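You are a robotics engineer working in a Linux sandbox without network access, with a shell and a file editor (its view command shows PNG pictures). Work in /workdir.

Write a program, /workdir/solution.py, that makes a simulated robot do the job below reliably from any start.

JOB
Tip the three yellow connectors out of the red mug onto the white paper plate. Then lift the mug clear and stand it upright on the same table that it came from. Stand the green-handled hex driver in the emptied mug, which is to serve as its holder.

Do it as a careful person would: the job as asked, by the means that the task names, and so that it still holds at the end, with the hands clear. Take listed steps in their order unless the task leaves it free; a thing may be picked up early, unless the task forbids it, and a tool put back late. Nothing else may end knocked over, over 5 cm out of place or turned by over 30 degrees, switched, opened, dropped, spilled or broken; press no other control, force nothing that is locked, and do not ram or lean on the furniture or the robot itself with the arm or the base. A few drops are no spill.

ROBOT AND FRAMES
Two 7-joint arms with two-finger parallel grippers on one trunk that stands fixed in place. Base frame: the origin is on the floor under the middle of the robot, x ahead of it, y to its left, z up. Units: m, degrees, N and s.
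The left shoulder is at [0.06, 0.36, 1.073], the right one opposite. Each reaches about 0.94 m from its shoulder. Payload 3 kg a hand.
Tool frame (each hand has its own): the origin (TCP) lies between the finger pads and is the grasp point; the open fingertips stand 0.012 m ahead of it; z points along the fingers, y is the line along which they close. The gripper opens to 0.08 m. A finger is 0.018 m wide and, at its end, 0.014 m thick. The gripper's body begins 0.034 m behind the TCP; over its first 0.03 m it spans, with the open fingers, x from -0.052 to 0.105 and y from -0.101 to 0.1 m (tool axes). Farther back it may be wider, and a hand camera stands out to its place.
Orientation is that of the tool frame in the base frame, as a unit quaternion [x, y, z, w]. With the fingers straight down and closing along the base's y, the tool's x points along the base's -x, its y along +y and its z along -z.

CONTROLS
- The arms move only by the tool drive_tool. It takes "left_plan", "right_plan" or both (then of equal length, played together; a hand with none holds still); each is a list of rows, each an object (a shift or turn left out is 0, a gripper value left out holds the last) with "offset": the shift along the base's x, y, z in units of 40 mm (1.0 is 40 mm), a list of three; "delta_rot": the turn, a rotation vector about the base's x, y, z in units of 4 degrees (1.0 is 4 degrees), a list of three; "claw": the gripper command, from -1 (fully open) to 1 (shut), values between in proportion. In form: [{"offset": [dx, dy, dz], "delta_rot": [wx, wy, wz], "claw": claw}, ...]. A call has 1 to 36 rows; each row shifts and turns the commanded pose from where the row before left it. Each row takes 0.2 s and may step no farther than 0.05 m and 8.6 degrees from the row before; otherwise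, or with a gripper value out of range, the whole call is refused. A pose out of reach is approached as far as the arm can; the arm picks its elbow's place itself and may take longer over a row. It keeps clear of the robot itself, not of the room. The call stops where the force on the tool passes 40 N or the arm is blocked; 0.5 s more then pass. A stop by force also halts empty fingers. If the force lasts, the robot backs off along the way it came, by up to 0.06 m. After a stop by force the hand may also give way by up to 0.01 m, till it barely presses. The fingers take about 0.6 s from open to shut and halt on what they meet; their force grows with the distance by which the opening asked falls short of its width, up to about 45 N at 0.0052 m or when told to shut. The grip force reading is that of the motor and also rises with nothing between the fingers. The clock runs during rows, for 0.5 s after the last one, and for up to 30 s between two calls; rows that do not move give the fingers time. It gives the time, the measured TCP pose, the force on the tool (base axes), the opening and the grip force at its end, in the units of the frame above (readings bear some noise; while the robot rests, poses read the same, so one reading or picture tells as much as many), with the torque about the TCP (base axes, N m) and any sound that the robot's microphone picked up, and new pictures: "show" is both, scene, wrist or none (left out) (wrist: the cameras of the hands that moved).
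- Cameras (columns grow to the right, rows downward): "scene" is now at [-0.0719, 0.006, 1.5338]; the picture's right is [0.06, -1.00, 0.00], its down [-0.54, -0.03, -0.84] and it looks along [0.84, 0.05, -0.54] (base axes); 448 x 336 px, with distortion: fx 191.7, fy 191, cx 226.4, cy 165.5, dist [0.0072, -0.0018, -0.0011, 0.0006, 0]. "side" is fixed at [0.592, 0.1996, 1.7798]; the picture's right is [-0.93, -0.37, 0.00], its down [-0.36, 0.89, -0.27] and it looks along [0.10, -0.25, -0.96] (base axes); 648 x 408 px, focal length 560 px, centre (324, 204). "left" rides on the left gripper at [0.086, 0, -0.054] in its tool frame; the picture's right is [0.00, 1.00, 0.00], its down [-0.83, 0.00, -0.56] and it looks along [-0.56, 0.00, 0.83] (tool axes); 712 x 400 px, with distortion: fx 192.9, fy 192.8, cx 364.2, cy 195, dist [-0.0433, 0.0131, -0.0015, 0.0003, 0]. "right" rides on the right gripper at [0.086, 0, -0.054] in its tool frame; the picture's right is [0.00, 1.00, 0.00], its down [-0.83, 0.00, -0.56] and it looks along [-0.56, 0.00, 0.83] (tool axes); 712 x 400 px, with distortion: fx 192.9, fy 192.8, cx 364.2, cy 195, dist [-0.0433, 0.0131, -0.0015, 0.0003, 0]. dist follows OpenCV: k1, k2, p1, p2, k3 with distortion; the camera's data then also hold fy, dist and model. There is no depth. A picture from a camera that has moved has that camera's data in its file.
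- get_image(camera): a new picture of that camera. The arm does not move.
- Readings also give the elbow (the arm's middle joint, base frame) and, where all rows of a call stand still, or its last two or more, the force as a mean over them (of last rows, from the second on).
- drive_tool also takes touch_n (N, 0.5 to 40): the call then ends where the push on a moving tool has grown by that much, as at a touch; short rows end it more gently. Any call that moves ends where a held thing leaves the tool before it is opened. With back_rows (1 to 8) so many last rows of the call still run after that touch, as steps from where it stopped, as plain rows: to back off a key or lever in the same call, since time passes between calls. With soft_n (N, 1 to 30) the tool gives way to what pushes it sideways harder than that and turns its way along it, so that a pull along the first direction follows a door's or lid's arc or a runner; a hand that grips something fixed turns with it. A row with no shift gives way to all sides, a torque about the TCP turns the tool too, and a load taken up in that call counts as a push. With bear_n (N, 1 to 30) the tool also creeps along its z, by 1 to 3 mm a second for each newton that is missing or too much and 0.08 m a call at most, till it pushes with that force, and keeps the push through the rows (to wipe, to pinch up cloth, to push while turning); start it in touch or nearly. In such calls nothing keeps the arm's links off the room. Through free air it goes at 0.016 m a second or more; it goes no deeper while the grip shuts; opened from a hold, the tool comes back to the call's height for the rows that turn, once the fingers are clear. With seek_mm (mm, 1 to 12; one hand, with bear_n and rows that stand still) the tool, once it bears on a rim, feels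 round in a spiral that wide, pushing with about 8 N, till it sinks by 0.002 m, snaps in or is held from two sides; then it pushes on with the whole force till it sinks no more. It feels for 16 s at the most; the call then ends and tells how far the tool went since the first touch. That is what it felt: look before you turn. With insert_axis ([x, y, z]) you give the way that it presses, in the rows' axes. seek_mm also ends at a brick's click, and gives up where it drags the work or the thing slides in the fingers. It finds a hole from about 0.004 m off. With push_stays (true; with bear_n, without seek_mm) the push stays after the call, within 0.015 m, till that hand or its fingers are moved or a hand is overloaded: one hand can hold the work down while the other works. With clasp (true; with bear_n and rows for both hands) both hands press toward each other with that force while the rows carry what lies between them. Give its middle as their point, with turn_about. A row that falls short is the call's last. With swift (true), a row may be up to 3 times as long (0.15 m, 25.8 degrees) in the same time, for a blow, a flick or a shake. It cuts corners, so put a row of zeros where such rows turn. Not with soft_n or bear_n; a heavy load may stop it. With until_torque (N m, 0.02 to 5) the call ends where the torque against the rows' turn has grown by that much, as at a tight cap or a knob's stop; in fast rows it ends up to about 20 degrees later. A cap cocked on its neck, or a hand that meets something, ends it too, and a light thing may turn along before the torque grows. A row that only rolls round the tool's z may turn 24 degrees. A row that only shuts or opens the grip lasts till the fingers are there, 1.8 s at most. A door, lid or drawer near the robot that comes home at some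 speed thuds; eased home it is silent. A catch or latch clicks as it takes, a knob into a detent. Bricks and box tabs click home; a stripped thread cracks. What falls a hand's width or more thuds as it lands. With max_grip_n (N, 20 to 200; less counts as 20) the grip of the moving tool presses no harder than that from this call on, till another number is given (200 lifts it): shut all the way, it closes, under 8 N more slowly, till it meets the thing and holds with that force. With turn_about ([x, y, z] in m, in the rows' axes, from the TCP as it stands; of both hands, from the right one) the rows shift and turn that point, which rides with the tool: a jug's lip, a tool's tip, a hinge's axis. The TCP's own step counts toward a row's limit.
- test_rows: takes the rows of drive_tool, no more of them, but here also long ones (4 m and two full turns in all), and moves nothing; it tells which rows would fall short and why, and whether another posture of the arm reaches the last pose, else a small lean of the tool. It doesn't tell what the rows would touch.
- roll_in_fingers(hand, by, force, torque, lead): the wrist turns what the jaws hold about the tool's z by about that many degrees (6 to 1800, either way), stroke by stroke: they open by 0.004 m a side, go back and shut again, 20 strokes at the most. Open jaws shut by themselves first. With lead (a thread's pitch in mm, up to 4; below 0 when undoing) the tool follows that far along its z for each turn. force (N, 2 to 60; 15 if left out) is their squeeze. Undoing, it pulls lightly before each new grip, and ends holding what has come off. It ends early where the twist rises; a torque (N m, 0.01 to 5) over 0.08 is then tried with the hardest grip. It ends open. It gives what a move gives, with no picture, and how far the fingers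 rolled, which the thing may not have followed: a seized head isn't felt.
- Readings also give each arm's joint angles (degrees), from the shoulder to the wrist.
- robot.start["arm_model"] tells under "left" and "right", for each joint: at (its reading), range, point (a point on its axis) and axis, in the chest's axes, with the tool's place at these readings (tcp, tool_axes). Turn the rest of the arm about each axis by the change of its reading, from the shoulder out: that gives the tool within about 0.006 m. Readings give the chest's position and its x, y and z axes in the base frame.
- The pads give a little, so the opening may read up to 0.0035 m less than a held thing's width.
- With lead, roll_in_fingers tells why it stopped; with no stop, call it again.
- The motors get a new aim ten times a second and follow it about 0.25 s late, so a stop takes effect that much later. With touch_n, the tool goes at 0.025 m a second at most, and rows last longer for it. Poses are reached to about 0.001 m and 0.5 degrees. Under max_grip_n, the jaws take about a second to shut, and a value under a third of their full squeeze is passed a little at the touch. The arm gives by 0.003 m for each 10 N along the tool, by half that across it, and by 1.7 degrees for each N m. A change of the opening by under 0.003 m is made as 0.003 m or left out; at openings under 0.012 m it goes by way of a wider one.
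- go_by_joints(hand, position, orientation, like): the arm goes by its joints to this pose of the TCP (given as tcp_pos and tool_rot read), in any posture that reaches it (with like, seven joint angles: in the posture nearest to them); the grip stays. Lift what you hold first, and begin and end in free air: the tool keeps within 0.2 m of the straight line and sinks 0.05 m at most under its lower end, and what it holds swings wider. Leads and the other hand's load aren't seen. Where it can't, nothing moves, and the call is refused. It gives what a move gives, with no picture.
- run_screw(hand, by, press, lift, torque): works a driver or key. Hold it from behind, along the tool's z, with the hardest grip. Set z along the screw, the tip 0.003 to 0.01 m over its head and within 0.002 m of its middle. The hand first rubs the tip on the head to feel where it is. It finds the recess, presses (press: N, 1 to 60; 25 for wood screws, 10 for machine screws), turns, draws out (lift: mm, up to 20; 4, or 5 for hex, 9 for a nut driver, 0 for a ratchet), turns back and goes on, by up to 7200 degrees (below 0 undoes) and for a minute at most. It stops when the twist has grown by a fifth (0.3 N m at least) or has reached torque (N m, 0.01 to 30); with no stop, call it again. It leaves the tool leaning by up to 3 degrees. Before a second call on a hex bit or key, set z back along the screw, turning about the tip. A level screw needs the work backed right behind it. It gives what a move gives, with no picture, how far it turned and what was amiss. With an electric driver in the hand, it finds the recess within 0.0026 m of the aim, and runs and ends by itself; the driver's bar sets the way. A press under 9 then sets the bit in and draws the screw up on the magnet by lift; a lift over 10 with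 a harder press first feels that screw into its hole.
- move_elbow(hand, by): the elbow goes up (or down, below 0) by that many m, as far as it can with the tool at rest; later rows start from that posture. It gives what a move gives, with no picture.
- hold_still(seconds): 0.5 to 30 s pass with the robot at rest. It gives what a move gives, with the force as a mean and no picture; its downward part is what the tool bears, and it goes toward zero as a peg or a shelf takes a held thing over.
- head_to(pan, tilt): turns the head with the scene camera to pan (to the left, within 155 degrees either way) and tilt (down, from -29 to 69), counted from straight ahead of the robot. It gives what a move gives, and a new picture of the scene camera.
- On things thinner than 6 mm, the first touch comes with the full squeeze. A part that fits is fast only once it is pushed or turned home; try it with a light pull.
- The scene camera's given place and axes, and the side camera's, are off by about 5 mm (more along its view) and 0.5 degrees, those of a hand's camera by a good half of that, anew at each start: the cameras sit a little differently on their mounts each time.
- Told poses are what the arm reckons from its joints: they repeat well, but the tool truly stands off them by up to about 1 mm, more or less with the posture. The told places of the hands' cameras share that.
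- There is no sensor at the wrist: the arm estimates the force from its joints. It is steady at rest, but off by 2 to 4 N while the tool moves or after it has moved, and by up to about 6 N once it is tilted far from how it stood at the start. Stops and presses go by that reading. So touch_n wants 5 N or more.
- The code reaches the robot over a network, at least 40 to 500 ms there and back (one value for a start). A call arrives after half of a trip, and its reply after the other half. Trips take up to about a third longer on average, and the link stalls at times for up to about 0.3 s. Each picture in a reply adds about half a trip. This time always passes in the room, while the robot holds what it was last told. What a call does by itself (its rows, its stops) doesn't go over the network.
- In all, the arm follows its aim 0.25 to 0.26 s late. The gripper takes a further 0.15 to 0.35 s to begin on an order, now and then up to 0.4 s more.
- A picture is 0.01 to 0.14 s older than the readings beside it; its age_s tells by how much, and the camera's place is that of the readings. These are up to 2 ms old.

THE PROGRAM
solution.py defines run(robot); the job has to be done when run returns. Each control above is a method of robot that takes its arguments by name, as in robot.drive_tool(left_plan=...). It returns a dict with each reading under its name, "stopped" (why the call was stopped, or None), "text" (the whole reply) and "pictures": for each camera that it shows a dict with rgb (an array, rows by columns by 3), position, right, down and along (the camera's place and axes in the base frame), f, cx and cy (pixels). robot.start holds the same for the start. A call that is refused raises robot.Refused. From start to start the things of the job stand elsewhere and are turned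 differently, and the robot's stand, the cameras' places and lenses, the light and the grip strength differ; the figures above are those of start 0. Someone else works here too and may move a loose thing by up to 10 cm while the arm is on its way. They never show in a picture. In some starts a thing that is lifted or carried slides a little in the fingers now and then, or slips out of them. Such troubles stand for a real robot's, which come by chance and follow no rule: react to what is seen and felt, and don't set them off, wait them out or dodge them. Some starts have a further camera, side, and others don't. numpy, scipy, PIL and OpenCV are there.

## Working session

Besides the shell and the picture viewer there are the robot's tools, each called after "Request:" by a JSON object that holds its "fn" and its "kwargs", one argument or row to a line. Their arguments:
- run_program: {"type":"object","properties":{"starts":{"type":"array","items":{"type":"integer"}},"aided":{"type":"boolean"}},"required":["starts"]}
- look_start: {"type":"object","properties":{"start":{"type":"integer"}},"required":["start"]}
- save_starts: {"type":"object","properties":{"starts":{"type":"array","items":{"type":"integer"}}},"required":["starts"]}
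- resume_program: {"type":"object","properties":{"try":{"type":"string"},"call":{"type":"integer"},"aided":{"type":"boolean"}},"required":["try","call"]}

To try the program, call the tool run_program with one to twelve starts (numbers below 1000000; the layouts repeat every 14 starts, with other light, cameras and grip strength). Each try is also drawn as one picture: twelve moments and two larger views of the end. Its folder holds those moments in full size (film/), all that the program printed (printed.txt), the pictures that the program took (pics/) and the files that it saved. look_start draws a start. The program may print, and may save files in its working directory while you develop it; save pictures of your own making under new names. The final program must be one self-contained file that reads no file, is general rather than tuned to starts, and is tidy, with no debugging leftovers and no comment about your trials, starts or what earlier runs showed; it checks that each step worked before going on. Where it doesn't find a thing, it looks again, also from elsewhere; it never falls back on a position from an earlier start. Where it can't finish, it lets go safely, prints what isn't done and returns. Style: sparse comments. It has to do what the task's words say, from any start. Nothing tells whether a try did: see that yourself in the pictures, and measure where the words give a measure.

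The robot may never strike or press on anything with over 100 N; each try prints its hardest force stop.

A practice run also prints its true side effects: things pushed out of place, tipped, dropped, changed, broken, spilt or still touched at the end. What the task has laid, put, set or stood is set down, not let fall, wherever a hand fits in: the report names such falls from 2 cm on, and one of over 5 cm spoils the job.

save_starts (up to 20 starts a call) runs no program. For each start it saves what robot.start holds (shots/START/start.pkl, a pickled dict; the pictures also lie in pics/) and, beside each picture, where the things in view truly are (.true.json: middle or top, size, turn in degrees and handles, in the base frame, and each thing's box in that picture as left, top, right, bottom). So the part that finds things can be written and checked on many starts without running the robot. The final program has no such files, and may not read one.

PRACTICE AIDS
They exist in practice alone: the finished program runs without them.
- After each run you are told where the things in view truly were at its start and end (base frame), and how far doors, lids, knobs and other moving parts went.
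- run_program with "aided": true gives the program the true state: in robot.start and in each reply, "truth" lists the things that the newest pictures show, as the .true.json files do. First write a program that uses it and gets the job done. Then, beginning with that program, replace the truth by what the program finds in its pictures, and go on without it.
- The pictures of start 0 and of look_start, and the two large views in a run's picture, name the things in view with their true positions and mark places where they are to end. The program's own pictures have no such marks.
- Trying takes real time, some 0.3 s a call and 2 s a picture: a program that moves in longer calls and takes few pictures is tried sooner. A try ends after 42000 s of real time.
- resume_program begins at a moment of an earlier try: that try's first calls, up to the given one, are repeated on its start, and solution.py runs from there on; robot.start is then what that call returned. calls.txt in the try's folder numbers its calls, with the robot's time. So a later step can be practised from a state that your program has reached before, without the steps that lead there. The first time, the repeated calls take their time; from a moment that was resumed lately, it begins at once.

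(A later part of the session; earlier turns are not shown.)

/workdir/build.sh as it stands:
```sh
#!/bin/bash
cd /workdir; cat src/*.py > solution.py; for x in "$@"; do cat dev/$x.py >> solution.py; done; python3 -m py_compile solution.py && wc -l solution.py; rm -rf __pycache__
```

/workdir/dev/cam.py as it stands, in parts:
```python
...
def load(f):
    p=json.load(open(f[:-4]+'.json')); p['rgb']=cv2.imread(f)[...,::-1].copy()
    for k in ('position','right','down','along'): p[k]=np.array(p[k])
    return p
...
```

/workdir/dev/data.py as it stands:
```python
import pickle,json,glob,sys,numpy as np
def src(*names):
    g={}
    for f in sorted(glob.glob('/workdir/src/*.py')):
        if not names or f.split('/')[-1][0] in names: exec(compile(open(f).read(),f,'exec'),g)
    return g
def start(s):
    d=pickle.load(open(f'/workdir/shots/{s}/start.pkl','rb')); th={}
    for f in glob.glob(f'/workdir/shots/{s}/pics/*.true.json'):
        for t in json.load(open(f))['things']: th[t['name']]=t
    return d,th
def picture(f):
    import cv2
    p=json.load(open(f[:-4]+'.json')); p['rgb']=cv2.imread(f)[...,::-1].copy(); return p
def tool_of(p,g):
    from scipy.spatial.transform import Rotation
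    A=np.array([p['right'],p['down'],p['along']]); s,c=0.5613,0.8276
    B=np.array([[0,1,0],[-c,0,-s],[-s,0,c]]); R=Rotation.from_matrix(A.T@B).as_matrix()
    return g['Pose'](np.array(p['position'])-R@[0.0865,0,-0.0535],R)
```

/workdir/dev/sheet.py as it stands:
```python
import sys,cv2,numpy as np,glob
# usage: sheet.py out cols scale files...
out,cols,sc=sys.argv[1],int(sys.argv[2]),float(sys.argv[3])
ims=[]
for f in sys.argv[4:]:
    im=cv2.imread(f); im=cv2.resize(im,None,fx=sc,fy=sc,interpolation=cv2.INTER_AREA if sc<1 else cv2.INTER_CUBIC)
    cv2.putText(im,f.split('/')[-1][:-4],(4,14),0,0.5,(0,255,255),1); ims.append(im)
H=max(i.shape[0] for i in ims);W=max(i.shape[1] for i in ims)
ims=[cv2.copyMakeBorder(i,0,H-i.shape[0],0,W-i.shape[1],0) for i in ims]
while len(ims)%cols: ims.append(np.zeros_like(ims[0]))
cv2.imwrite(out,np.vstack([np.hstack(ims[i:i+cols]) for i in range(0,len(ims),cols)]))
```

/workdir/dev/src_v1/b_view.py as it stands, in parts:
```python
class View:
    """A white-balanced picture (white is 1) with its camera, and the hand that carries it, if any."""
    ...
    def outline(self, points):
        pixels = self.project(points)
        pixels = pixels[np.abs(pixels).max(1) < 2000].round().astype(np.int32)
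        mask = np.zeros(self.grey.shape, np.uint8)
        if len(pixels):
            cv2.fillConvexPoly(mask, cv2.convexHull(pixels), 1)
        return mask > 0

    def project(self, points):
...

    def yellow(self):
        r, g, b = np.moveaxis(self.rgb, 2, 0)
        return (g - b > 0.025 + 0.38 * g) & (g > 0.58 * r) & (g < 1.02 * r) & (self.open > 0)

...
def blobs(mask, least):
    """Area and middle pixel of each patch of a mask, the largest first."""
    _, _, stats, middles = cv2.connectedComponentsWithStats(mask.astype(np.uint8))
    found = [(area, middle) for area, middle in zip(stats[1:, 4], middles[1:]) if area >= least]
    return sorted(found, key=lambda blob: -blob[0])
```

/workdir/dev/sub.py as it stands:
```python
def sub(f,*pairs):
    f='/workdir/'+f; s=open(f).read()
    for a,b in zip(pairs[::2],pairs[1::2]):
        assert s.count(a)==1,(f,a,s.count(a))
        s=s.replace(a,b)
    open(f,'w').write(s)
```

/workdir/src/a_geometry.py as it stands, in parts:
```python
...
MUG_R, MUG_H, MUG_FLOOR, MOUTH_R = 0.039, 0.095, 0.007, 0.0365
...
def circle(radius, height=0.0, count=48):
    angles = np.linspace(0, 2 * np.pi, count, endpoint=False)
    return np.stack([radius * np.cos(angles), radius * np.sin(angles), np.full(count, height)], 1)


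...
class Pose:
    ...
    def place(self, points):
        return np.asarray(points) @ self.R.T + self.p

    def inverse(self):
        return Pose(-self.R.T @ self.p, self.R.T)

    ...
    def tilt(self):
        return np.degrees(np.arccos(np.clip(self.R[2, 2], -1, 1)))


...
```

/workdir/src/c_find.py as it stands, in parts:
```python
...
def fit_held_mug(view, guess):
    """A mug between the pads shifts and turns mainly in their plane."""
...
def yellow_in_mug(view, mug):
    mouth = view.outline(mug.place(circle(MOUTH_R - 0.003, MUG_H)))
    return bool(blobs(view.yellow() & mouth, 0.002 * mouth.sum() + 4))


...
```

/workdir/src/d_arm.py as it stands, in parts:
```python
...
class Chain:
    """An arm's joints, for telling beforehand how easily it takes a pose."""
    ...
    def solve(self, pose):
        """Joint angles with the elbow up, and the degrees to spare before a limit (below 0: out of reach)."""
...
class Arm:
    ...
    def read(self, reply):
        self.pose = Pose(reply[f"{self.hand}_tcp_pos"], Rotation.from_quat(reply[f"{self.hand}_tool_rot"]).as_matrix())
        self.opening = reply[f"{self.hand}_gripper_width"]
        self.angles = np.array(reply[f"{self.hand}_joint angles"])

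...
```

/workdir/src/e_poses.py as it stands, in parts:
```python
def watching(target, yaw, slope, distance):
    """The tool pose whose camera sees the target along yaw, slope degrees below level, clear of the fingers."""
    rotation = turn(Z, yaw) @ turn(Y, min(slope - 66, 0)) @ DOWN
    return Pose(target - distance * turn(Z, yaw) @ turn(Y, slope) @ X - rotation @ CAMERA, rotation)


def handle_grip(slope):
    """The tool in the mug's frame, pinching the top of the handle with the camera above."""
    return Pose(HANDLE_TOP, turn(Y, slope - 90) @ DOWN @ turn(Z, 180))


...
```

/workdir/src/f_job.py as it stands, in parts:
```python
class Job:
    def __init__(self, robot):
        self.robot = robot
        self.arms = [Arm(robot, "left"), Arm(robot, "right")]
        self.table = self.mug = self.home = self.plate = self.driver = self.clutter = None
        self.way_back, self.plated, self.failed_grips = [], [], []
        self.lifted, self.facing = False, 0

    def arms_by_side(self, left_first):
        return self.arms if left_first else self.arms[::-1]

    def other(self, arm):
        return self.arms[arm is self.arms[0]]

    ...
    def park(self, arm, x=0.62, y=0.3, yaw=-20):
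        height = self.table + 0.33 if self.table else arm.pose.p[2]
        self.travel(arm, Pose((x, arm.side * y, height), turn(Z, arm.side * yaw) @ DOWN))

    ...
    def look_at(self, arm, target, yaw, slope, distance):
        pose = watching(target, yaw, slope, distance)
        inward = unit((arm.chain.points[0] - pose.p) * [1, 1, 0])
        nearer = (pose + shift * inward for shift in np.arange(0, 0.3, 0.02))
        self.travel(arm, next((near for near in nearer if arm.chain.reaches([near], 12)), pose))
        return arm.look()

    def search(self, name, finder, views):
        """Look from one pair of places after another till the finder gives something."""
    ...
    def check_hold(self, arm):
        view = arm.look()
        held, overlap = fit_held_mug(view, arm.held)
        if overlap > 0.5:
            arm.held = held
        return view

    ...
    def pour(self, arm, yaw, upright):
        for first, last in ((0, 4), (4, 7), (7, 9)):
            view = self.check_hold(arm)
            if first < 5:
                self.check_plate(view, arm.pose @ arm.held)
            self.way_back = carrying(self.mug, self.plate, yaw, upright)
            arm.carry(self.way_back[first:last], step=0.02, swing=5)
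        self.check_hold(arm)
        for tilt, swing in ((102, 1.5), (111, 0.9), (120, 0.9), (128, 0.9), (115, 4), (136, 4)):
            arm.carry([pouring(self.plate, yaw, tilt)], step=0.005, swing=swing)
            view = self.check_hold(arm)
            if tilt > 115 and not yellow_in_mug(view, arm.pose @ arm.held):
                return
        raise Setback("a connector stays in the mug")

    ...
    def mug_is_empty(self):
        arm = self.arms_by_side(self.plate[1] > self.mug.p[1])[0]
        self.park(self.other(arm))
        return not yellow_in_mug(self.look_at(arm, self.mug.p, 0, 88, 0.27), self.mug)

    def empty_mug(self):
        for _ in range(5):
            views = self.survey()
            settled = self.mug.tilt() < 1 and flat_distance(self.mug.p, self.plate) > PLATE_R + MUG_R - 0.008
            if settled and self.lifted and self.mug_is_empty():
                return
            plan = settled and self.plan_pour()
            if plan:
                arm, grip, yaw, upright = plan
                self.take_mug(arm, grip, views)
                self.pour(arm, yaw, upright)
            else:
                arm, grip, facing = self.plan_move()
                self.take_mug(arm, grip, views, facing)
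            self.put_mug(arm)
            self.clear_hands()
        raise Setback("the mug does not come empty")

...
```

View /workdir/view/a.png

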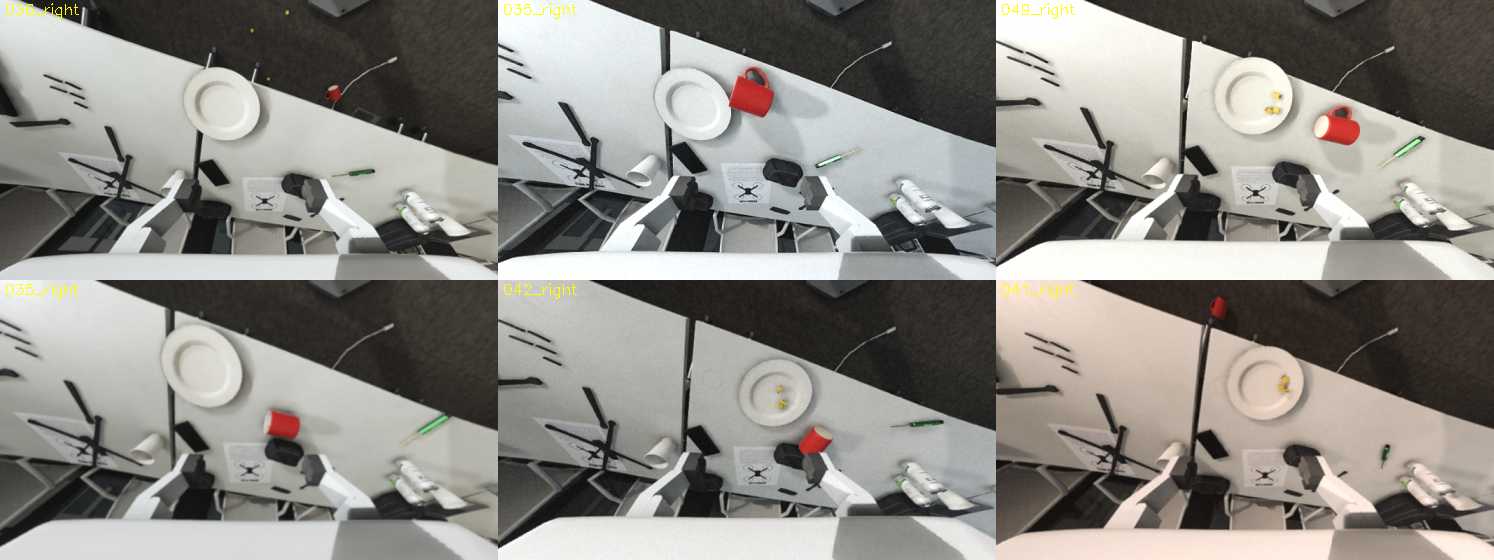

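```bash
cd /workdir; ./build.sh probe
cat > dev/stat.py <<'EOF'
import sys,glob,re,numpy as np
H=np.array([(-0.040, 0.072), (-0.046, 0.077), (-0.054, 0.079), (-0.065, 0.075), (-0.0715, 0.065),(-0.073, 0.055), (-0.070, 0.042)])*1000
H=np.vstack([np.linspace(a,b,20) for a,b in zip(H,H[1:])])
for d in sorted(sum([glob.glob(f'/workdir/runs/{a}*') for a in sys.argv[1:]],[])):
    try: L=open(d+'/log.txt').read().splitlines()
    except: continue
    P=[eval(m.group(1)) for l in L for m in [re.search(r'tcp in mug (\[.*?\])',l)] if m]
    off=[np.linalg.norm(H-[p[0],p[2]],axis=1).min() for p in P]
    ev=[];last=''
    for l in L:
        w=l.split()
        if len(w)>2 and w[2] in('take_mug','take_driver') and 'SETBACK' not in l: last=w[2][5:]+'+'; t0=int(w[0][:-1])
        if 'left the tool' in l: ev.append(f"{last}{int(w[0][:-1])-t0}s {re.search(r'row [0-9]+',l).group(0)}" if last else 'early slip')
        if 'SETBACK' in l and w[2] in('stand_driver','empty_mug','check_connectors','clear_hands') and 'slipped' not in l: ev.append(l.split('SETBACK')[1][:40])
    print(d.split('/')[-1],L[-1].split()[0],'off max %.0f'%max(off or [0]),'last',P[-1] if P else None,ev)
EOF
python3 dev/stat.py 011 012 013
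```

```text
1262 solution.py
011_start100 150s off max 5 last [-64, -1, 70] []
011_start101 128s off max 4 last [-66, 2, 72] []
011_start102 122s off max 3 last [-65, -1, 70] []
011_start103 119s off max 4 last [-63, 1, 71] []
011_start104 126s off max 2 last [-66, -3, 72] []
011_start105 174s off max 4 last [-64, -1, 72] [' the fingers missed the driver']
011_start106 126s off max 6 last [-64, 0, 71] []
011_start107 203s off max 3 last [-65, -2, 71] [' the fingers missed the driver']
012_start108 160s off max 2 last [-65, -1, 72] [' the right arm fell short: ', ' the right arm fell short: ', ' the left arm fell short: ', ' the left arm fell short: ', ' the left arm fell short: ', " no arm can get at the mug's handle", ' the left arm fell short: ', ' the left arm fell short: ', ' the left arm fell short: ', " no arm can get at the mug's handle", ' the left arm fell short: ', ' the left arm fell short: ', ' the left arm fell short: ', " no arm can get at the mug's handle", ' the left arm fell short: ', ' the left arm fell short: ', ' the left arm fell short: ', " no arm can get at the mug's handle", ' the left arm fell short: ', ' the left arm fell short: ', ' the left arm fell short: ', " no arm can get at the mug's handle", ' the left arm fell short: ', ' the left arm fell short: ', ' the left arm fell short: ', " no arm can get at the mug's handle", ' the left arm fell short: ', ' the left arm fell short: ', ' the left arm fell short: ']
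012_start109 166s off max 2 last [-66, -2, 74] [' the hand met something above the driver']
012_start110 124s off max 2 last [-66, 0, 74] []
012_start111 119s off max 3 last [-66, -2, 74] []
012_start112 450s off max 3 last [-65, -1, 73] [' the left arm fell short: ', ' the right arm fell short: ', ' the right arm fell short: ', ' the right arm fell short: ', ' the right arm fell short: ', ' the right arm fell short: ', ' the right arm fell short: ', ' the right arm fell short: ']
012_start113 185s off max 2 last [-66, -1, 72] [' the mug is not empty yet']
012_start114 203s off max 6 last [-72, -3, 76] ['mug+2s row 7', ' the fingers missed the driver']
012_start115 169s off max 2 last [-66, 2, 73] [' the fingers missed the driver']
012_start116 128s off max 1 last [-66, 1, 74] []
012_start117 125s off max 2 last [-66, -2, 72] []
012_start118 155s off max 4 last [-69, 2, 75] []
012_start119 158s off max 2 last [-65, -2, 73] []
013_start108 148s off max 1 last [-67, -3, 73] []
013_start109 138s off max 3 last [-66, -2, 74] []
013_start112 157s off max 3 last [-68, -1, 73] []
013_start113 143s off max 2 last [-66, 2, 71] []
013_start120 131s off max 3 last [-65, -1, 72] []
013_start121 158s off max 3 last [-68, -3, 75] []
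013_start122 356s off max 4 last [-64, 1, 70] [' the driver is not where it was', ' the driver is not where it was', ' the driver is not where it was', ' the driver is not where it was', ' the driver is not where it was', ' the driver is not where it was', ' the driver is not where it was']
013_start123 161s off max 2 last [-66, 1, 75] ['driver+3s row 9']
```

Request:
{"fn": "run_program", "kwargs": {
  "starts": [124,125,126,127,128,129,130,131,132,133,134,135]
}}

```text
start 124: the program ran to its end; ended at 172 s after 116 calls; force stops 0; side effects: none; picture: runs/015_start124/film.png
truly, at the start (base frame, m): mug middle [0.642, -0.03, 0.787], turned 180.0 degrees; paper plate middle [0.7, -0.296, 0.749], turned -90.0 degrees; power connector middle [0.646, -0.038, 0.751], turned 0.0 degrees; power connector middle [0.674, -0.038, 0.751], turned 0.0 degrees; power connector middle [0.66, -0.015, 0.751], turned 0.0 degrees; second window-side table top top [0.925, 0.313, 0.74], turned -88.0 degrees; hex driver middle [0.837, 0.125, 0.748], turned 43.0 degrees
truly, at the end (base frame, m): mug middle [0.642, -0.029, 0.787], turned 179.0 degrees; paper plate middle [0.7, -0.296, 0.749], turned -90.0 degrees; power connector middle [0.723, -0.298, 0.749], turned 88.0 degrees; power connector middle [0.711, -0.317, 0.749], turned 36.0 degrees; power connector middle [0.679, -0.309, 0.749], turned 9.0 degrees; second window-side table top top [0.925, 0.313, 0.74], turned -88.0 degrees; hex driver middle [0.663, -0.045, 0.821], turned 90.0 degrees; tool pouch middle [0.887, -0.077, 0.791], turned 90.0 degrees
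Setback: it slipped out of the fingers

start 125: the program ran to its end; ended at 132 s after 88 calls; force stops 0; side effects: none; picture: runs/015_start125/film.png
truly, at the start (base frame, m): mug middle [0.642, 0.02, 0.787], turned 180.0 degrees; paper plate middle [0.678, -0.297, 0.749], turned 165.0 degrees; power connector middle [0.646, 0.012, 0.751], turned 0.0 degrees; power connector middle [0.674, 0.012, 0.751], turned 0.0 degrees; power connector middle [0.66, 0.035, 0.751], turned 0.0 degrees; second window-side table top top [0.925, 0.363, 0.74], turned -88.0 degrees; hex driver middle [0.742, 0.219, 0.748], turned 40.0 degrees
truly, at the end (base frame, m): mug middle [0.642, 0.017, 0.787], turned -179.0 degrees; paper plate middle [0.678, -0.297, 0.749], turned 165.0 degrees; power connector middle [0.673, -0.339, 0.753], turned -125.0 degrees; power connector middle [0.689, -0.304, 0.749], turned -16.0 degrees; power connector middle [0.652, -0.278, 0.749], turned -108.0 degrees; second window-side table top top [0.925, 0.363, 0.74], turned -88.0 degrees; hex driver middle [0.661, 0.002, 0.82], turned 89.0 degrees; tool pouch middle [0.887, -0.027, 0.791], turned 90.0 degrees

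start 126: the program ran to its end; ended at 136 s after 90 calls; force stops 0; side effects: none; picture: runs/015_start126/film.png
truly, at the start (base frame, m): mug middle [0.692, 0.07, 0.787], turned 180.0 degrees; paper plate middle [0.712, -0.14, 0.749], turned -76.0 degrees; power connector middle [0.696, 0.062, 0.751], turned 0.0 degrees; power connector middle [0.724, 0.062, 0.751], turned 0.0 degrees; power connector middle [0.71, 0.085, 0.751], turned 0.0 degrees; second window-side table top top [0.975, 0.413, 0.74], turned -88.0 degrees; hex driver middle [0.811, 0.21, 0.748], turned -59.0 degrees
truly, at the end (base frame, m): mug middle [0.692, 0.066, 0.787], turned -179.0 degrees; paper plate middle [0.712, -0.14, 0.749], turned -76.0 degrees; power connector middle [0.727, -0.132, 0.749], turned 90.0 degrees; power connector middle [0.715, -0.155, 0.749], turned 124.0 degrees; power connector middle [0.691, -0.171, 0.753], turned 87.0 degrees; second window-side table top top [0.975, 0.413, 0.74], turned -88.0 degrees; hex driver middle [0.711, 0.051, 0.82], turned 87.0 degrees; tool pouch middle [0.937, 0.023, 0.791], turned 90.0 degrees

start 127: the program ran to its end; ended at 154 s after 89 calls; force stops 0; side effects: none; picture: runs/015_start127/film.png
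truly, at the start (base frame, m): mug middle [0.642, -0.03, 0.787], turned 180.0 degrees; paper plate middle [0.735, -0.366, 0.749], turned 95.0 degrees; power connector middle [0.646, -0.038, 0.751], turned 0.0 degrees; power connector middle [0.674, -0.038, 0.751], turned 0.0 degrees; power connector middle [0.66, -0.015, 0.751], turned 0.0 degrees; second window-side table top top [0.925, 0.313, 0.74], turned -88.0 degrees; hex driver middle [0.762, 0.095, 0.748], turned 143.0 degrees
truly, at the end (base frame, m): mug middle [0.642, -0.029, 0.787], turned -177.0 degrees; paper plate middle [0.735, -0.366, 0.749], turned 95.0 degrees; power connector middle [0.747, -0.374, 0.753], turned -153.0 degrees; power connector middle [0.739, -0.347, 0.749], turned -10.0 degrees; power connector middle [0.709, -0.386, 0.749], turned 6.0 degrees; second window-side table top top [0.925, 0.313, 0.74], turned -88.0 degrees; hex driver middle [0.661, -0.043, 0.82], turned 92.0 degrees; tool pouch middle [0.887, -0.077, 0.791], turned 90.0 degrees

start 128: the program ran to its end; ended at 134 s after 89 calls; force stops 0; side effects: none; picture: runs/015_start128/film.png
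truly, at the start (base frame, m): mug middle [0.642, 0.02, 0.787], turned 180.0 degrees; paper plate middle [0.676, -0.209, 0.749], turned 0.0 degrees; power connector middle [0.646, 0.012, 0.751], turned 0.0 degrees; power connector middle [0.674, 0.012, 0.751], turned 0.0 degrees; power connector middle [0.66, 0.035, 0.751], turned 0.0 degrees; second window-side table top top [0.925, 0.363, 0.74], turned -88.0 degrees; hex driver middle [0.818, 0.191, 0.748], turned 125.0 degrees
truly, at the end (base frame, m): mug middle [0.641, 0.022, 0.787], turned -180.0 degrees; paper plate middle [0.676, -0.209, 0.749], turned 0.0 degrees; power connector middle [0.689, -0.229, 0.749], turned 84.0 degrees; power connector middle [0.665, -0.247, 0.749], turned 132.0 degrees; power connector middle [0.618, -0.199, 0.749], turned 113.0 degrees; second window-side table top top [0.925, 0.363, 0.74], turned -88.0 degrees; hex driver middle [0.659, 0.007, 0.82], turned 90.0 degrees; tool pouch middle [0.887, -0.027, 0.791], turned 90.0 degrees

start 129: the program ran to its end; ended at 137 s after 90 calls; force stops 0; side effects: none; picture: runs/015_start129/film.png
truly, at the start (base frame, m): mug middle [0.642, 0.07, 0.787], turned 180.0 degrees; paper plate middle [0.664, -0.185, 0.749], turned 85.0 degrees; power connector middle [0.646, 0.062, 0.751], turned 0.0 degrees; power connector middle [0.674, 0.062, 0.751], turned 0.0 degrees; power connector middle [0.66, 0.085, 0.751], turned 0.0 degrees; second window-side table top top [0.925, 0.413, 0.74], turned -88.0 degrees; hex driver middle [0.813, 0.389, 0.748], turned 129.0 degrees
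truly, at the end (base frame, m): mug middle [0.639, 0.069, 0.787], turned -178.0 degrees; paper plate middle [0.664, -0.185, 0.749], turned 85.0 degrees; power connector middle [0.641, -0.197, 0.749], turned 38.0 degrees; power connector middle [0.667, -0.164, 0.749], turned 141.0 degrees; power connector middle [0.662, -0.204, 0.753], turned -27.0 degrees; second window-side table top top [0.925, 0.413, 0.74], turned -88.0 degrees; hex driver middle [0.658, 0.054, 0.82], turned 91.0 degrees; tool pouch middle [0.887, 0.023, 0.791], turned 90.0 degrees

start 130: the program ran to its end; ended at 162 s after 108 calls; force stops 0; side effects: none; picture: runs/015_start130/film.png
truly, at the start (base frame, m): mug middle [0.642, 0.02, 0.787], turned 180.0 degrees; paper plate middle [0.669, -0.264, 0.749], turned 69.0 degrees; power connector middle [0.646, 0.012, 0.751], turned 0.0 degrees; power connector middle [0.674, 0.012, 0.751], turned 0.0 degrees; power connector middle [0.66, 0.035, 0.751], turned 0.0 degrees; second window-side table top top [0.925, 0.363, 0.74], turned -88.0 degrees; hex driver middle [0.659, 0.316, 0.748], turned -4.0 degrees; slim can middle [0.782, 0.516, 0.807], turned 55.0 degrees
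truly, at the end (base frame, m): mug middle [0.642, 0.022, 0.787], turned 179.0 degrees; paper plate middle [0.669, -0.264, 0.749], turned 69.0 degrees; power connector middle [0.679, -0.271, 0.749], turned 82.0 degrees; power connector middle [0.66, -0.316, 0.749], turned 103.0 degrees; power connector middle [0.632, -0.312, 0.749], turned 94.0 degrees; second window-side table top top [0.925, 0.363, 0.74], turned -88.0 degrees; hex driver middle [0.659, 0.006, 0.82], turned 89.0 degrees; tool pouch middle [0.887, -0.027, 0.791], turned 90.0 degrees
Setback: the driver is not where it was

start 131: the program ran to its end; ended at 124 s after 88 calls; force stops 0; side effects: none; picture: runs/015_start131/film.png
truly, at the start (base frame, m): mug middle [0.642, -0.03, 0.787], turned 180.0 degrees; paper plate middle [0.669, -0.229, 0.749], turned 95.0 degrees; power connector middle [0.646, -0.038, 0.751], turned 0.0 degrees; power connector middle [0.674, -0.038, 0.751], turned 0.0 degrees; second window-side table top top [0.925, 0.313, 0.74], turned -88.0 degrees; hex driver middle [0.621, 0.374, 0.748], turned -4.0 degrees; slim can middle [0.782, 0.466, 0.807], turned 55.0 degrees
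truly, at the end (base frame, m): mug middle [0.642, -0.029, 0.787], turned 179.0 degrees; paper plate middle [0.669, -0.229, 0.749], turned 95.0 degrees; power connector middle [0.647, -0.276, 0.749], turned 83.0 degrees; power connector middle [0.665, -0.222, 0.749], turned 94.0 degrees; power connector middle [0.659, -0.255, 0.749], turned 98.0 degrees; second window-side table top top [0.925, 0.313, 0.74], turned -88.0 degrees; hex driver middle [0.663, -0.045, 0.821], turned 88.0 degrees; tool pouch middle [0.887, -0.077, 0.791], turned 90.0 degrees

start 132: the program ran to its end; ended at 240 s after 143 calls; force stops 0; side effects: none; picture: runs/015_start132/film.png
truly, at the start (base frame, m): mug middle [0.642, 0.02, 0.787], turned 180.0 degrees; paper plate middle [0.685, -0.198, 0.749], turned 99.0 degrees; power connector middle [0.646, 0.012, 0.751], turned 0.0 degrees; power connector middle [0.674, 0.012, 0.751], turned 0.0 degrees; power connector middle [0.66, 0.035, 0.751], turned 0.0 degrees; second window-side table top top [0.925, 0.363, 0.74], turned -88.0 degrees; hex driver middle [0.608, 0.324, 0.748], turned -62.0 degrees
truly, at the end (base frame, m): mug middle [0.658, -0.044, 0.787], turned 130.0 degrees; paper plate middle [0.694, -0.21, 0.749], turned 107.0 degrees; power connector middle [0.654, -0.055, 0.751], turned -54.0 degrees; power connector middle [0.672, -0.064, 0.755], turned 164.0 degrees; power connector middle [0.694, -0.05, 0.755], turned -90.0 degrees; second window-side table top top [0.925, 0.363, 0.74], turned -88.0 degrees; hex driver middle [0.67, -0.072, 0.82], turned 90.0 degrees; tool pouch middle [0.887, -0.027, 0.791], turned 90.0 degrees
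Setback: it slipped out of the fingers
Setback: not all connectors show on the plate
Setback: not all connectors show on the plate
Setback: not all connectors show on the plate
Setback: not all connectors show on the plate
Not done: getting all three connectors onto the plate.
Setback: the driver is not where it was

start 133: the program ran to its end; ended at 134 s after 88 calls; force stops 0; side effects: none; picture: runs/015_start133/film.png
truly, at the start (base frame, m): mug middle [0.642, 0.02, 0.787], turned 180.0 degrees; paper plate middle [0.68, -0.243, 0.749], turned -83.0 degrees; power connector middle [0.646, 0.012, 0.751], turned 0.0 degrees; power connector middle [0.674, 0.012, 0.751], turned 0.0 degrees; power connector middle [0.66, 0.035, 0.751], turned 0.0 degrees; second window-side table top top [0.925, 0.363, 0.74], turned -88.0 degrees; hex driver middle [0.754, 0.215, 0.748], turned -124.0 degrees
truly, at the end (base frame, m): mug middle [0.642, 0.021, 0.787], turned 179.0 degrees; paper plate middle [0.68, -0.243, 0.749], turned -83.0 degrees; power connector middle [0.696, -0.278, 0.749], turned 118.0 degrees; power connector middle [0.681, -0.211, 0.753], turned -75.0 degrees; power connector middle [0.666, -0.251, 0.749], turned -16.0 degrees; second window-side table top top [0.925, 0.363, 0.74], turned -88.0 degrees; hex driver middle [0.66, 0.006, 0.82], turned 90.0 degrees; tool pouch middle [0.887, -0.027, 0.791], turned 90.0 degrees

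start 134: the program ran to its end; ended at 176 s after 110 calls; force stops 0; side effects: none; picture: runs/015_start134/film.png
truly, at the start (base frame, m): mug middle [0.642, 0.02, 0.787], turned 180.0 degrees; paper plate middle [0.674, -0.313, 0.749], turned 176.0 degrees; power connector middle [0.646, 0.012, 0.751], turned 0.0 degrees; power connector middle [0.674, 0.012, 0.751], turned 0.0 degrees; power connector middle [0.66, 0.035, 0.751], turned 0.0 degrees; second window-side table top top [0.925, 0.363, 0.74], turned -88.0 degrees; hex driver middle [0.751, 0.114, 0.748], turned -91.0 degrees
truly, at the end (base frame, m): mug middle [0.633, 0.01, 0.787], turned 179.0 degrees; paper plate middle [0.674, -0.313, 0.749], turned 176.0 degrees; power connector middle [0.691, -0.336, 0.749], turned -38.0 degrees; power connector middle [0.676, -0.305, 0.753], turned 103.0 degrees; power connector middle [0.657, -0.344, 0.749], turned 134.0 degrees; second window-side table top top [0.925, 0.363, 0.74], turned -88.0 degrees; hex driver middle [0.65, -0.005, 0.82], turned 89.0 degrees; tool pouch middle [0.887, -0.027, 0.791], turned 90.0 degrees
Setback: the driver is not where it was

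start 135: the program ran to its end; ended at 201 s after 120 calls; force stops 0; side effects: none; picture: runs/015_start135/film.png
truly, at the start (base frame, m): mug middle [0.642, 0.07, 0.787], turned 180.0 degrees; paper plate middle [0.662, -0.206, 0.749], turned 4.0 degrees; power connector middle [0.646, 0.062, 0.751], turned 0.0 degrees; power connector middle [0.674, 0.062, 0.751], turned 0.0 degrees; second window-side table top top [0.925, 0.413, 0.74], turned -88.0 degrees; hex driver middle [0.79, 0.397, 0.748], turned 42.0 degrees; slim can middle [0.782, 0.566, 0.807], turned 55.0 degrees
truly, at the end (base frame, m): mug middle [0.632, 0.07, 0.787], turned 180.0 degrees; paper plate middle [0.662, -0.206, 0.749], turned 4.0 degrees; power connector middle [0.64, 0.062, 0.751], turned -2.0 degrees; power connector middle [0.666, 0.062, 0.751], turned -4.0 degrees; second window-side table top top [0.925, 0.413, 0.74], turned -88.0 degrees; hex driver middle [0.653, 0.056, 0.821], turned 94.0 degrees; tool pouch middle [0.887, 0.023, 0.791], turned 90.0 degrees
Setback: it slipped out of the fingers
Setback: not all connectors show on the plate
Setback: not all connectors show on the plate
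Setback: not all connectors show on the plate
Setback: not all connectors show on the plate
Not done: getting all three connectors onto the plate.
```

```bash
cd /workdir; python3 dev/stat.py 015 | cut -c1-150; for s in 132 135; do grep -B4 -A14 "left the tool" runs/015_start$s/log.txt | cut -c1-150; ls runs/015_start$s/pics/*right.png | sed 's/.*pics.//' | head -14| tr '\n' ' '; done
```

```text
015_start124 171s off max 1 last [-67, 2, 73] ['driver+1s row 4']
015_start125 132s off max 2 last [-66, -2, 72] []
015_start126 136s off max 3 last [-68, -1, 74] []
015_start127 154s off max 5 last [-65, 0, 71] []
015_start128 134s off max 3 last [-66, 1, 73] []
015_start129 137s off max 1 last [-66, -3, 73] []
015_start130 161s off max 2 last [-65, 2, 73] [' the driver is not where it was']
015_start131 124s off max 2 last [-66, 2, 75] []
015_start132 240s off max 1 last [-66, 1, 72] ['mug+6s row 6', ' not all connectors show on the plate', ' not all connectors show on the plate', ' not
015_start133 133s off max 2 last [-66, 2, 73] []
015_start134 175s off max 1 last [-66, 0, 74] [' the driver is not where it was']
015_start135 200s off max 0 last None ['early slip', ' not all connectors show on the plate', ' not all connectors show on the plate', ' not all conne
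24s c17 fit_held_mug ov 0.78 tcp in mug [-66, 1, 72] [661, 16, 765] yaw -0 tilt 1 
24s c17 find_plate [687, -199, 737] score 0.74 
27s c19 fit_held_mug ov 0.81 tcp in mug [-66, 1, 72] [671, -39, 766] yaw -33 tilt 1 
27s c19 find_plate [687, -199, 737] score 0.75 
30s c20   STOP stopped in row 6 (right hand): the held thing left the tool; the commanded pose is now the measured 
30s c20 pour SETBACK it slipped out of the fingers
30s c20 empty_mug SETBACK it slipped out of the fingers
36s c22 clear_hands done 
36s c24 refit_mug ov 0.87 [669, -59, 741] yaw -51 tilt 0 
36s c24 spot_mug [669, -59, 741] yaw -51 tilt 0 
36s c24 find_plate [695, -209, 737] score 0.63 
36s c24 spot_driver [593, 353, 745] yaw -63 tilt -0 
40s c26 yellow_in_mug False 
40s c26 empty_mug done 
42s c28 find_plate [695, -211, 737] score 0.65 
42s c28 find_connectors [] true [] 
46s c30 find_plate [695, -211, 737] score 0.72 
46s c30 find_connectors [] true [] 
50s c32 find_plate [695, -209, 737] score 0.74 
000_right.png 002_right.png 009_right.png 012_right.png 015_right.png 017_right.png 021_right.png 023_right.png 030_right.png 032_right.png 035_right.png 037_right.png 040_right.png 042_right.png 12s c7 refit_mug ov 0.84 [661, 71, 737] yaw 0 tilt 0 
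15s c10 refit_mug ov 0.83 [658, 71, 740] yaw 0 tilt 0 
17s c12 refit_mug ov 0.82 [658, 71, 741] yaw 1 tilt 0 
19s c14 refit_mug ov 0.75 [658, 71, 741] yaw 0 tilt 0 
23s c16   STOP stopped in row 4 (right hand): the held thing left the tool; the commanded pose is now the measured 
23s c16 take_mug SETBACK it slipped out of the fingers
23s c16 empty_mug SETBACK it slipped out of the fingers
32s c19 clear_hands done 
32s c21 refit_mug ov 0.85 [649, 67, 741] yaw 1 tilt 0 
32s c21 spot_mug [649, 67, 741] yaw 1 tilt 0 
32s c21 find_plate [662, -207, 737] score 0.61 
32s c21 spot_driver [767, 373, 745] yaw 42 tilt -0 
37s c23 yellow_in_mug False 
37s c23 empty_mug done 
40s c25 find_plate [662, -207, 737] score 0.72 
40s c25 find_connectors [] true [] 
43s c27 find_plate [660, -209, 737] score 0.68 
43s c27 find_connectors [] true [] 
47s c29 find_plate [662, -205, 737] score 0.77 
000_right.png 002_right.png 009_right.png 012_right.png 014_right.png 017_right.png 026_right.png 029_right.png 031_right.png 034_right.png 036_right.png 039_right.png 041_right.png 044_right.png 
```

```bash
cd /workdir; python3 dev/sheet.py view/a.png 2 1 runs/015_start132/pics/032_right.png runs/015_start135/pics/029_right.png runs/015_start132/pics/023_right.png runs/015_start133/pics/036_right.png; cd dev; python3 - <<'EOF'
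from data import *
g=src('a','b','c'); globals().update(g)
for f,m in (('015_start132/pics/032',[.669,-.059,.741]),('015_start135/pics/029',[.649,.067,.741])):
    p=picture(f'/workdir/runs/{f}_right.png'); v=View(p,tool_of(p,g))
    x,y=v.project(np.array(m)+[0,0,.012]).round().astype(int); print(x,y,v.eye)
    w=v.rgb[y-20:y+20:3,x-20:x+20:3].reshape(-1,3); raw=p['rgb'][y-20:y+20:3,x-20:x+20:3].reshape(-1,3); k=np.argsort(-(w[:,1]-w[:,2]))[[0,5,10,20,40,100,150]]
    print(np.hstack([w[k].round(3),raw[k]]))
EOF
```

```text
365 75 [ 0.6594 -0.059   1.0097]
[[7.48e-01 6.31e-01 4.19e-01 1.63e+02 1.41e+02 9.00e+01]
 [2.85e-01 2.29e-01 1.21e-01 5.60e+01 4.60e+01 2.40e+01]
 [3.02e-01 2.52e-01 1.59e-01 6.10e+01 5.20e+01 3.20e+01]
 [2.96e-01 2.48e-01 1.65e-01 6.00e+01 5.10e+01 3.30e+01]
 [2.79e-01 2.40e-01 1.79e-01 6.00e+01 5.20e+01 3.80e+01]
 [2.49e-01 2.41e-01 2.22e-01 5.10e+01 5.10e+01 4.50e+01]
 [2.09e-01 2.00e-01 1.85e-01 4.30e+01 4.20e+01 3.80e+01]]
364 76 [0.6391 0.0671 1.0101]
[[ 0.348  0.284  0.173 68.    55.    33.   ]
 [ 0.338  0.268  0.163 65.    50.    30.   ]
 [ 0.317  0.251  0.149 61.    48.    28.   ]
 [ 0.308  0.254  0.158 60.    49.    30.   ]
 [ 0.287  0.241  0.157 54.    45.    27.   ]
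 [ 0.246  0.227  0.201 45.    41.    36.   ]
 [ 0.183  0.173  0.158 34.    32.    29.   ]][ WARN:0@0.038] global loadsave.cpp:275 findDecoder imread_('runs/015_start133/pics/036_right.png'): can't open/read file: check file path/integrity
Traceback (most recent call last):
  File "/workdir/dev/sheet.py", line 6, in <module>
    im=cv2.imread(f); im=cv2.resize(im,None,fx=sc,fy=sc,interpolation=cv2.INTER_AREA if sc<1 else cv2.INTER_CUBIC)
                         ~~~~~~~~~~^^^^^^^^^^^^^^^^^^^^^^^^^^^^^^^^^^^^^^^^^^^^^^^^^^^^^^^^^^^^^^^^^^^^^^^^^^^^^^^
cv2.error: OpenCV(4.12.0) /io/opencv/modules/imgproc/src/resize.cpp:4208: error: (-215:Assertion failed) !ssize.empty() in function 'resize'
```

View /workdir/view/a.png

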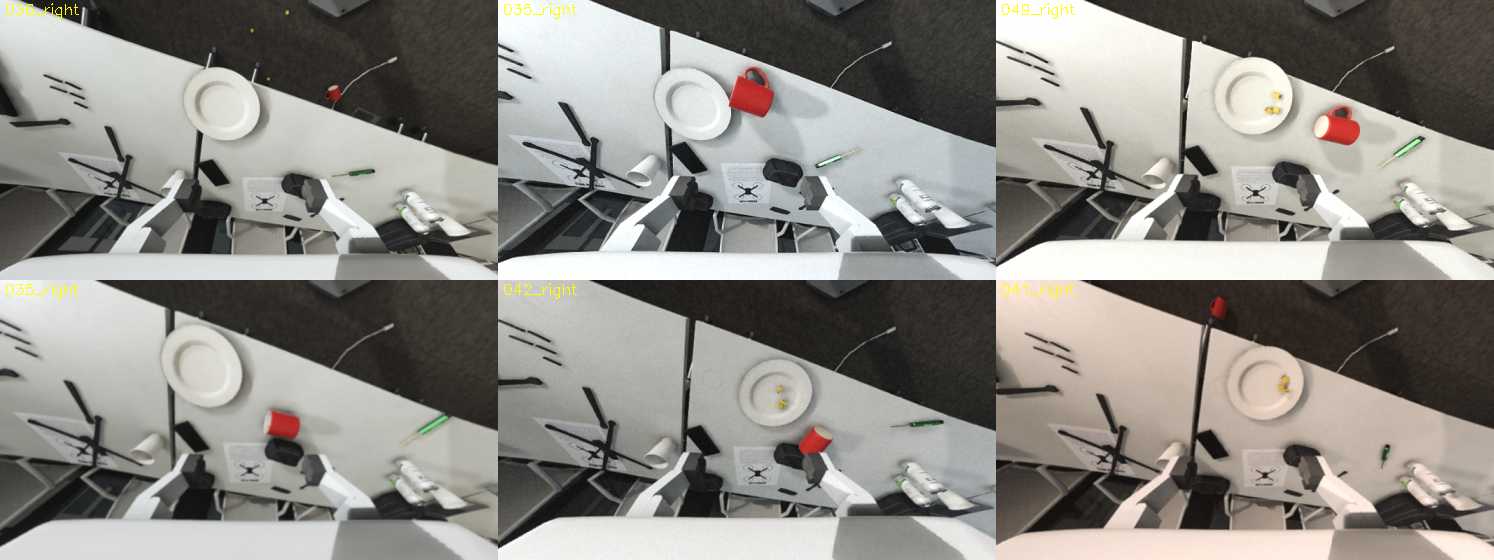

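```bash
cd /workdir/dev; cat > t7.py <<'EOF'
from data import *
import cv2,re
g=src('a','b','c'); globals().update(g)
ims=[]
for d in sorted(glob.glob('/workdir/runs/01[35]_*')):
    for f in sorted(glob.glob(d+'/pics/*right.png')):
        j=json.load(open(f[:-4]+'.json'))
        if abs(j['position'][2]-1.009)<0.006 and j['position'][1]>-0.1 and abs(j['right'][1]-1)<0.01:
            p=picture(f); v=View(p,tool_of(p,g)); m=Pose(v.eye+[0.0094,0,-0.27])
            r,gg,b=np.moveaxis(v.rgb,2,0); s=(gg-b)/(gg+0.02)
            inner=v.outline(m.place(circle(MOUTH_R-0.005,MUG_H)))
            print(d[-8:],f[-13:],np.percentile(s[inner],[50,90,97,99]).round(2),yellow_in_mug(v,m))
            ims.append(cv2.resize(np.clip(p['rgb'][20:130,310:420,::-1]*1.5,0,255).astype(np.uint8),(220,220))); break
while len(ims)%7: ims.append(ims[0]*0)
cv2.imwrite('/workdir/view/a.png',np.vstack([np.hstack(ims[i:i+7]) for i in range(0,len(ims),7)]))
EOF
python3 t7.py
```

```text
start108 060_right.png [0.01 0.1  0.12 0.14] False
start109 062_right.png [0.07 0.08 0.09 0.1 ] False
start112 060_right.png [-0.    0.08  0.1   0.11] False
start113 058_right.png [0.07 0.09 0.1  0.1 ] False
start120 059_right.png [0.08 0.1  0.11 0.12] False
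start121 064_right.png [0.05 0.09 0.1  0.12] False
start122 058_right.png [0.   0.06 0.11 0.13] False
start123 058_right.png [0.08 0.09 0.1  0.1 ] False
start124 061_right.png [0.06 0.08 0.1  0.1 ] False
start125 059_right.png [0.08 0.1  0.1  0.11] False
start126 062_right.png [0.   0.08 0.11 0.12] False
start127 060_right.png [0.08 0.09 0.1  0.1 ] False
start128 058_right.png [0.09 0.1  0.11 0.11] False
start129 062_right.png [0.04 0.08 0.09 0.1 ] False
start130 059_right.png [0.06 0.09 0.1  0.1 ] False
start131 058_right.png [0.07 0.09 0.1  0.1 ] False
start132 032_right.png [0.09 0.2  0.32 0.38] False
start133 059_right.png [0.06 0.08 0.09 0.09] False
start134 060_right.png [0.08 0.09 0.1  0.11] False
start135 029_right.png [0.09 0.27 0.35 0.37] False
```

View /workdir/view/a.png

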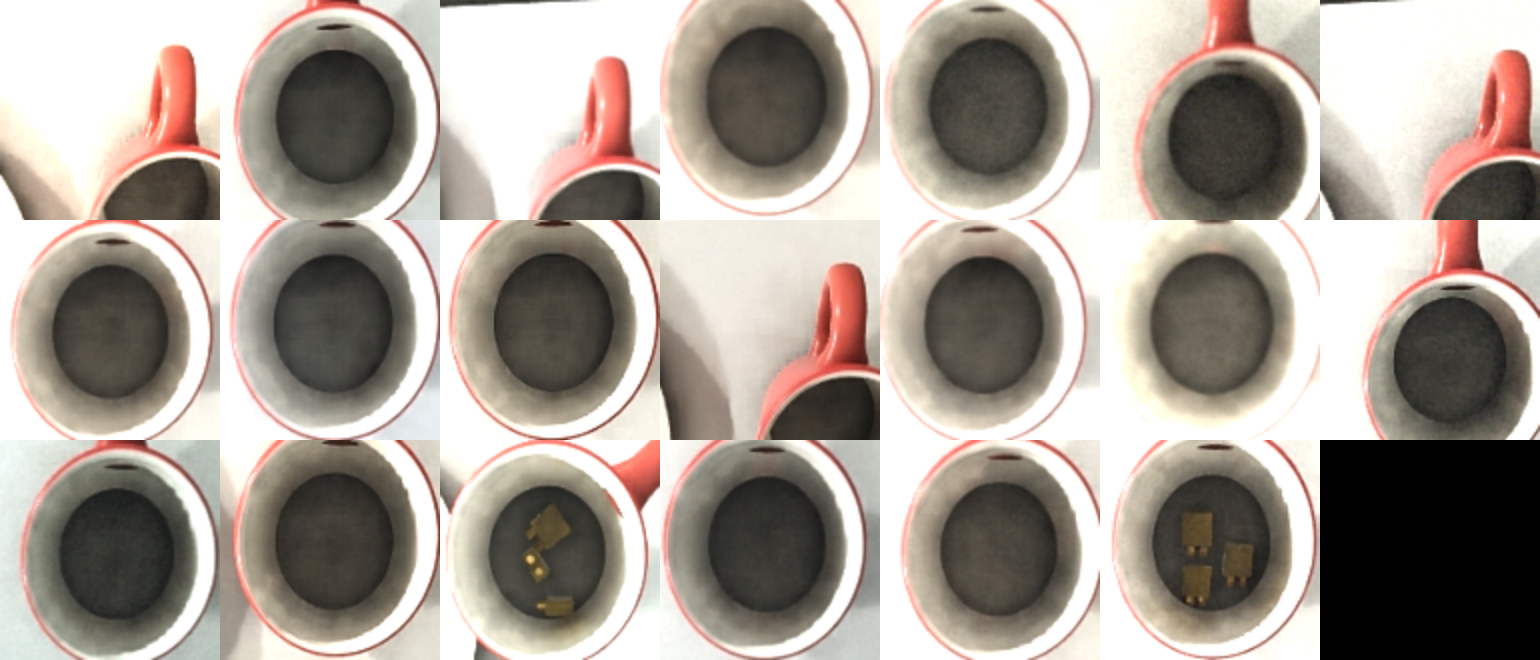

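```bash
cd /workdir/dev; cat > /tmp/ed5.py <<'EOF'
import sys,re; sys.path.insert(0,'/workdir/dev')
from sub import sub
sub('src/b_view.py','''    def yellow(self):
        r, g, b = np.moveaxis(self.rgb, 2, 0)
        return (g - b > 0.025 + 0.38 * g) &''','''    def yellow(self, purity=0.38):
        r, g, b = np.moveaxis(self.rgb, 2, 0)
        return (g - b > 0.02 + purity * g) &''')
sub('src/c_find.py','''    mouth = view.outline(mug.place(circle(MOUTH_R - 0.003, MUG_H)))
    return bool(blobs(view.yellow() & mouth, 0.002 * mouth.sum() + 4))''','''    """In the shade of the mug, yellow shows as a dull brown."""
    mouth = view.outline(mug.place(circle(MOUTH_R - 0.003, MUG_H)))
    return bool(blobs(view.yellow(purity=0.16) & mouth, 0.004 * mouth.sum() + 4))''')
sub('src/f_job.py',
'''        self.lifted, self.facing = False, 0
''','''        self.lifted, self.tipped, self.facing = False, False, 0
''',
'''        self.check_hold(arm)
        for tilt, swing in''','''        self.check_hold(arm)
        self.tipped = True
        for tilt, swing in''',
'''            if settled and self.lifted and self.mug_is_empty():''','''            if settled and self.tipped and self.mug_is_empty():''',
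'''        arm = self.arms_by_side(self.plate[1] > self.mug.p[1])[0]
        self.park(self.other(arm))
        return not yellow_in_mug(self.look_at(arm, self.mug.p, 0, 88, 0.27), self.mug)
''','''        arm = self.arms_by_side(self.mug.p[1] > 0)[0]
        view = self.look_at(arm, self.mug.p, 45 * arm.side, 88, 0.26)
        self.park(arm)
        return not yellow_in_mug(view, self.mug)
''')
EOF
python3 /tmp/ed5.py; cat > t8.py <<'EOF'
from data import *
import cv2,re
g=src('a','b','c','d','e'); globals().update(g)
d,th=start(0)
for h,sd in (('left',1),('right',-1)):
    C=Chain(d,h)
    for x in (0.62,0.66,0.71,0.76):
        print(h,x,[round(C.solve(watching(np.array([x,y*sd,.74]),45*sd,88,0.26))[1]) for y in (0,0.03,0.07,0.15)])
# pour pictures: what the lower threshold sees
for d in sorted(glob.glob('/workdir/runs/015_*'))[:8]:
    L=open(d+'/log.txt').read(); calls=open(d+'/calls.txt').read(); o=[]
    fs=sorted(glob.glob(d+'/pics/*right.png'))[6:14]
    for f in fs:
        p=picture(f); t=tool_of(p,g); v=View(p,t,0.014); v=View(p,t,0.014)
        held,ov=fit_held_mug(v,handle_grip(35).inverse()); m=t@held
        mouth=v.outline(m.place(circle(MOUTH_R-0.003,MUG_H)))
        o.append(f"{m.tilt():.0f}:{[int(b[0]) for b in blobs(v.yellow(0.16)&mouth,4)][:2]}/{0.004*mouth.sum()+4:.0f}")
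    print(d[-3:],*o)
    if d.endswith('125'): cv2.imwrite('/workdir/view/a.png',np.vstack([np.hstack([cv2.imread(f)[:330,160:560] for f in fs[i:i+4]]) for i in (0,4)]))
EOF
python3 t8.py; python3 t7.py | awk '{print $1,$NF}' | tr '\n' ' '; python3 t8.py >/dev/null
```

```text
left 0.62 [48, 50, 53, 60]
left 0.66 [49, 51, 54, 61]
left 0.71 [33, 38, 44, 52]
left 0.76 [-1, 3, 19, 32]
right 0.62 [48, 50, 53, 60]
right 0.66 [49, 51, 54, 61]
right 0.71 [33, 38, 44, 52]
right 0.76 [-1, 2, 18, 32]
124 2:[363, 143]/53 4:[281, 10]/47 54:[]/36 94:[231]/37 102:[213]/37 111:[]/36 120:[]/37 89:[]/43
125 2:[341, 294]/62 5:[327, 116]/51 46:[513]/52 94:[958]/52 102:[1328, 148]/51 111:[]/52 120:[]/51 94:[]/52
126 15:[]/34 5:[]/29 46:[]/28 92:[]/29 98:[562]/29 109:[462]/28 115:[]/30 87:[]/34
127 2:[386, 373]/63 2:[326, 307]/63 46:[843]/63 96:[1185]/62 102:[859]/63 111:[]/63 119:[]/63 95:[]/62
128 3:[442, 419]/70 1:[371, 351]/70 47:[1174]/64 96:[1329]/60 102:[885]/70 111:[]/70 120:[]/70 95:[]/60
129 6:[250, 41]/46 2:[175]/42 48:[160]/40 94:[529]/40 103:[711, 499]/40 111:[]/40 120:[]/40 94:[]/41
130 2:[268, 219]/48 1:[246, 136]/46 46:[162, 148]/47 96:[857, 88]/46 102:[783, 31]/46 111:[]/46 121:[]/46 94:[]/45
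131 1:[287, 259]/55 1:[286, 235]/54 46:[634]/54 95:[1015]/53 102:[989]/53 111:[]/54 120:[]/53 94:[]/53
start108 False start109 False start112 False start113 False start120 False start121 False start122 False start123 False start124 False start125 False start126 False start127 False start128 False start129 False start130 False start131 False start132 True start133 False start134 False start135 True 
```

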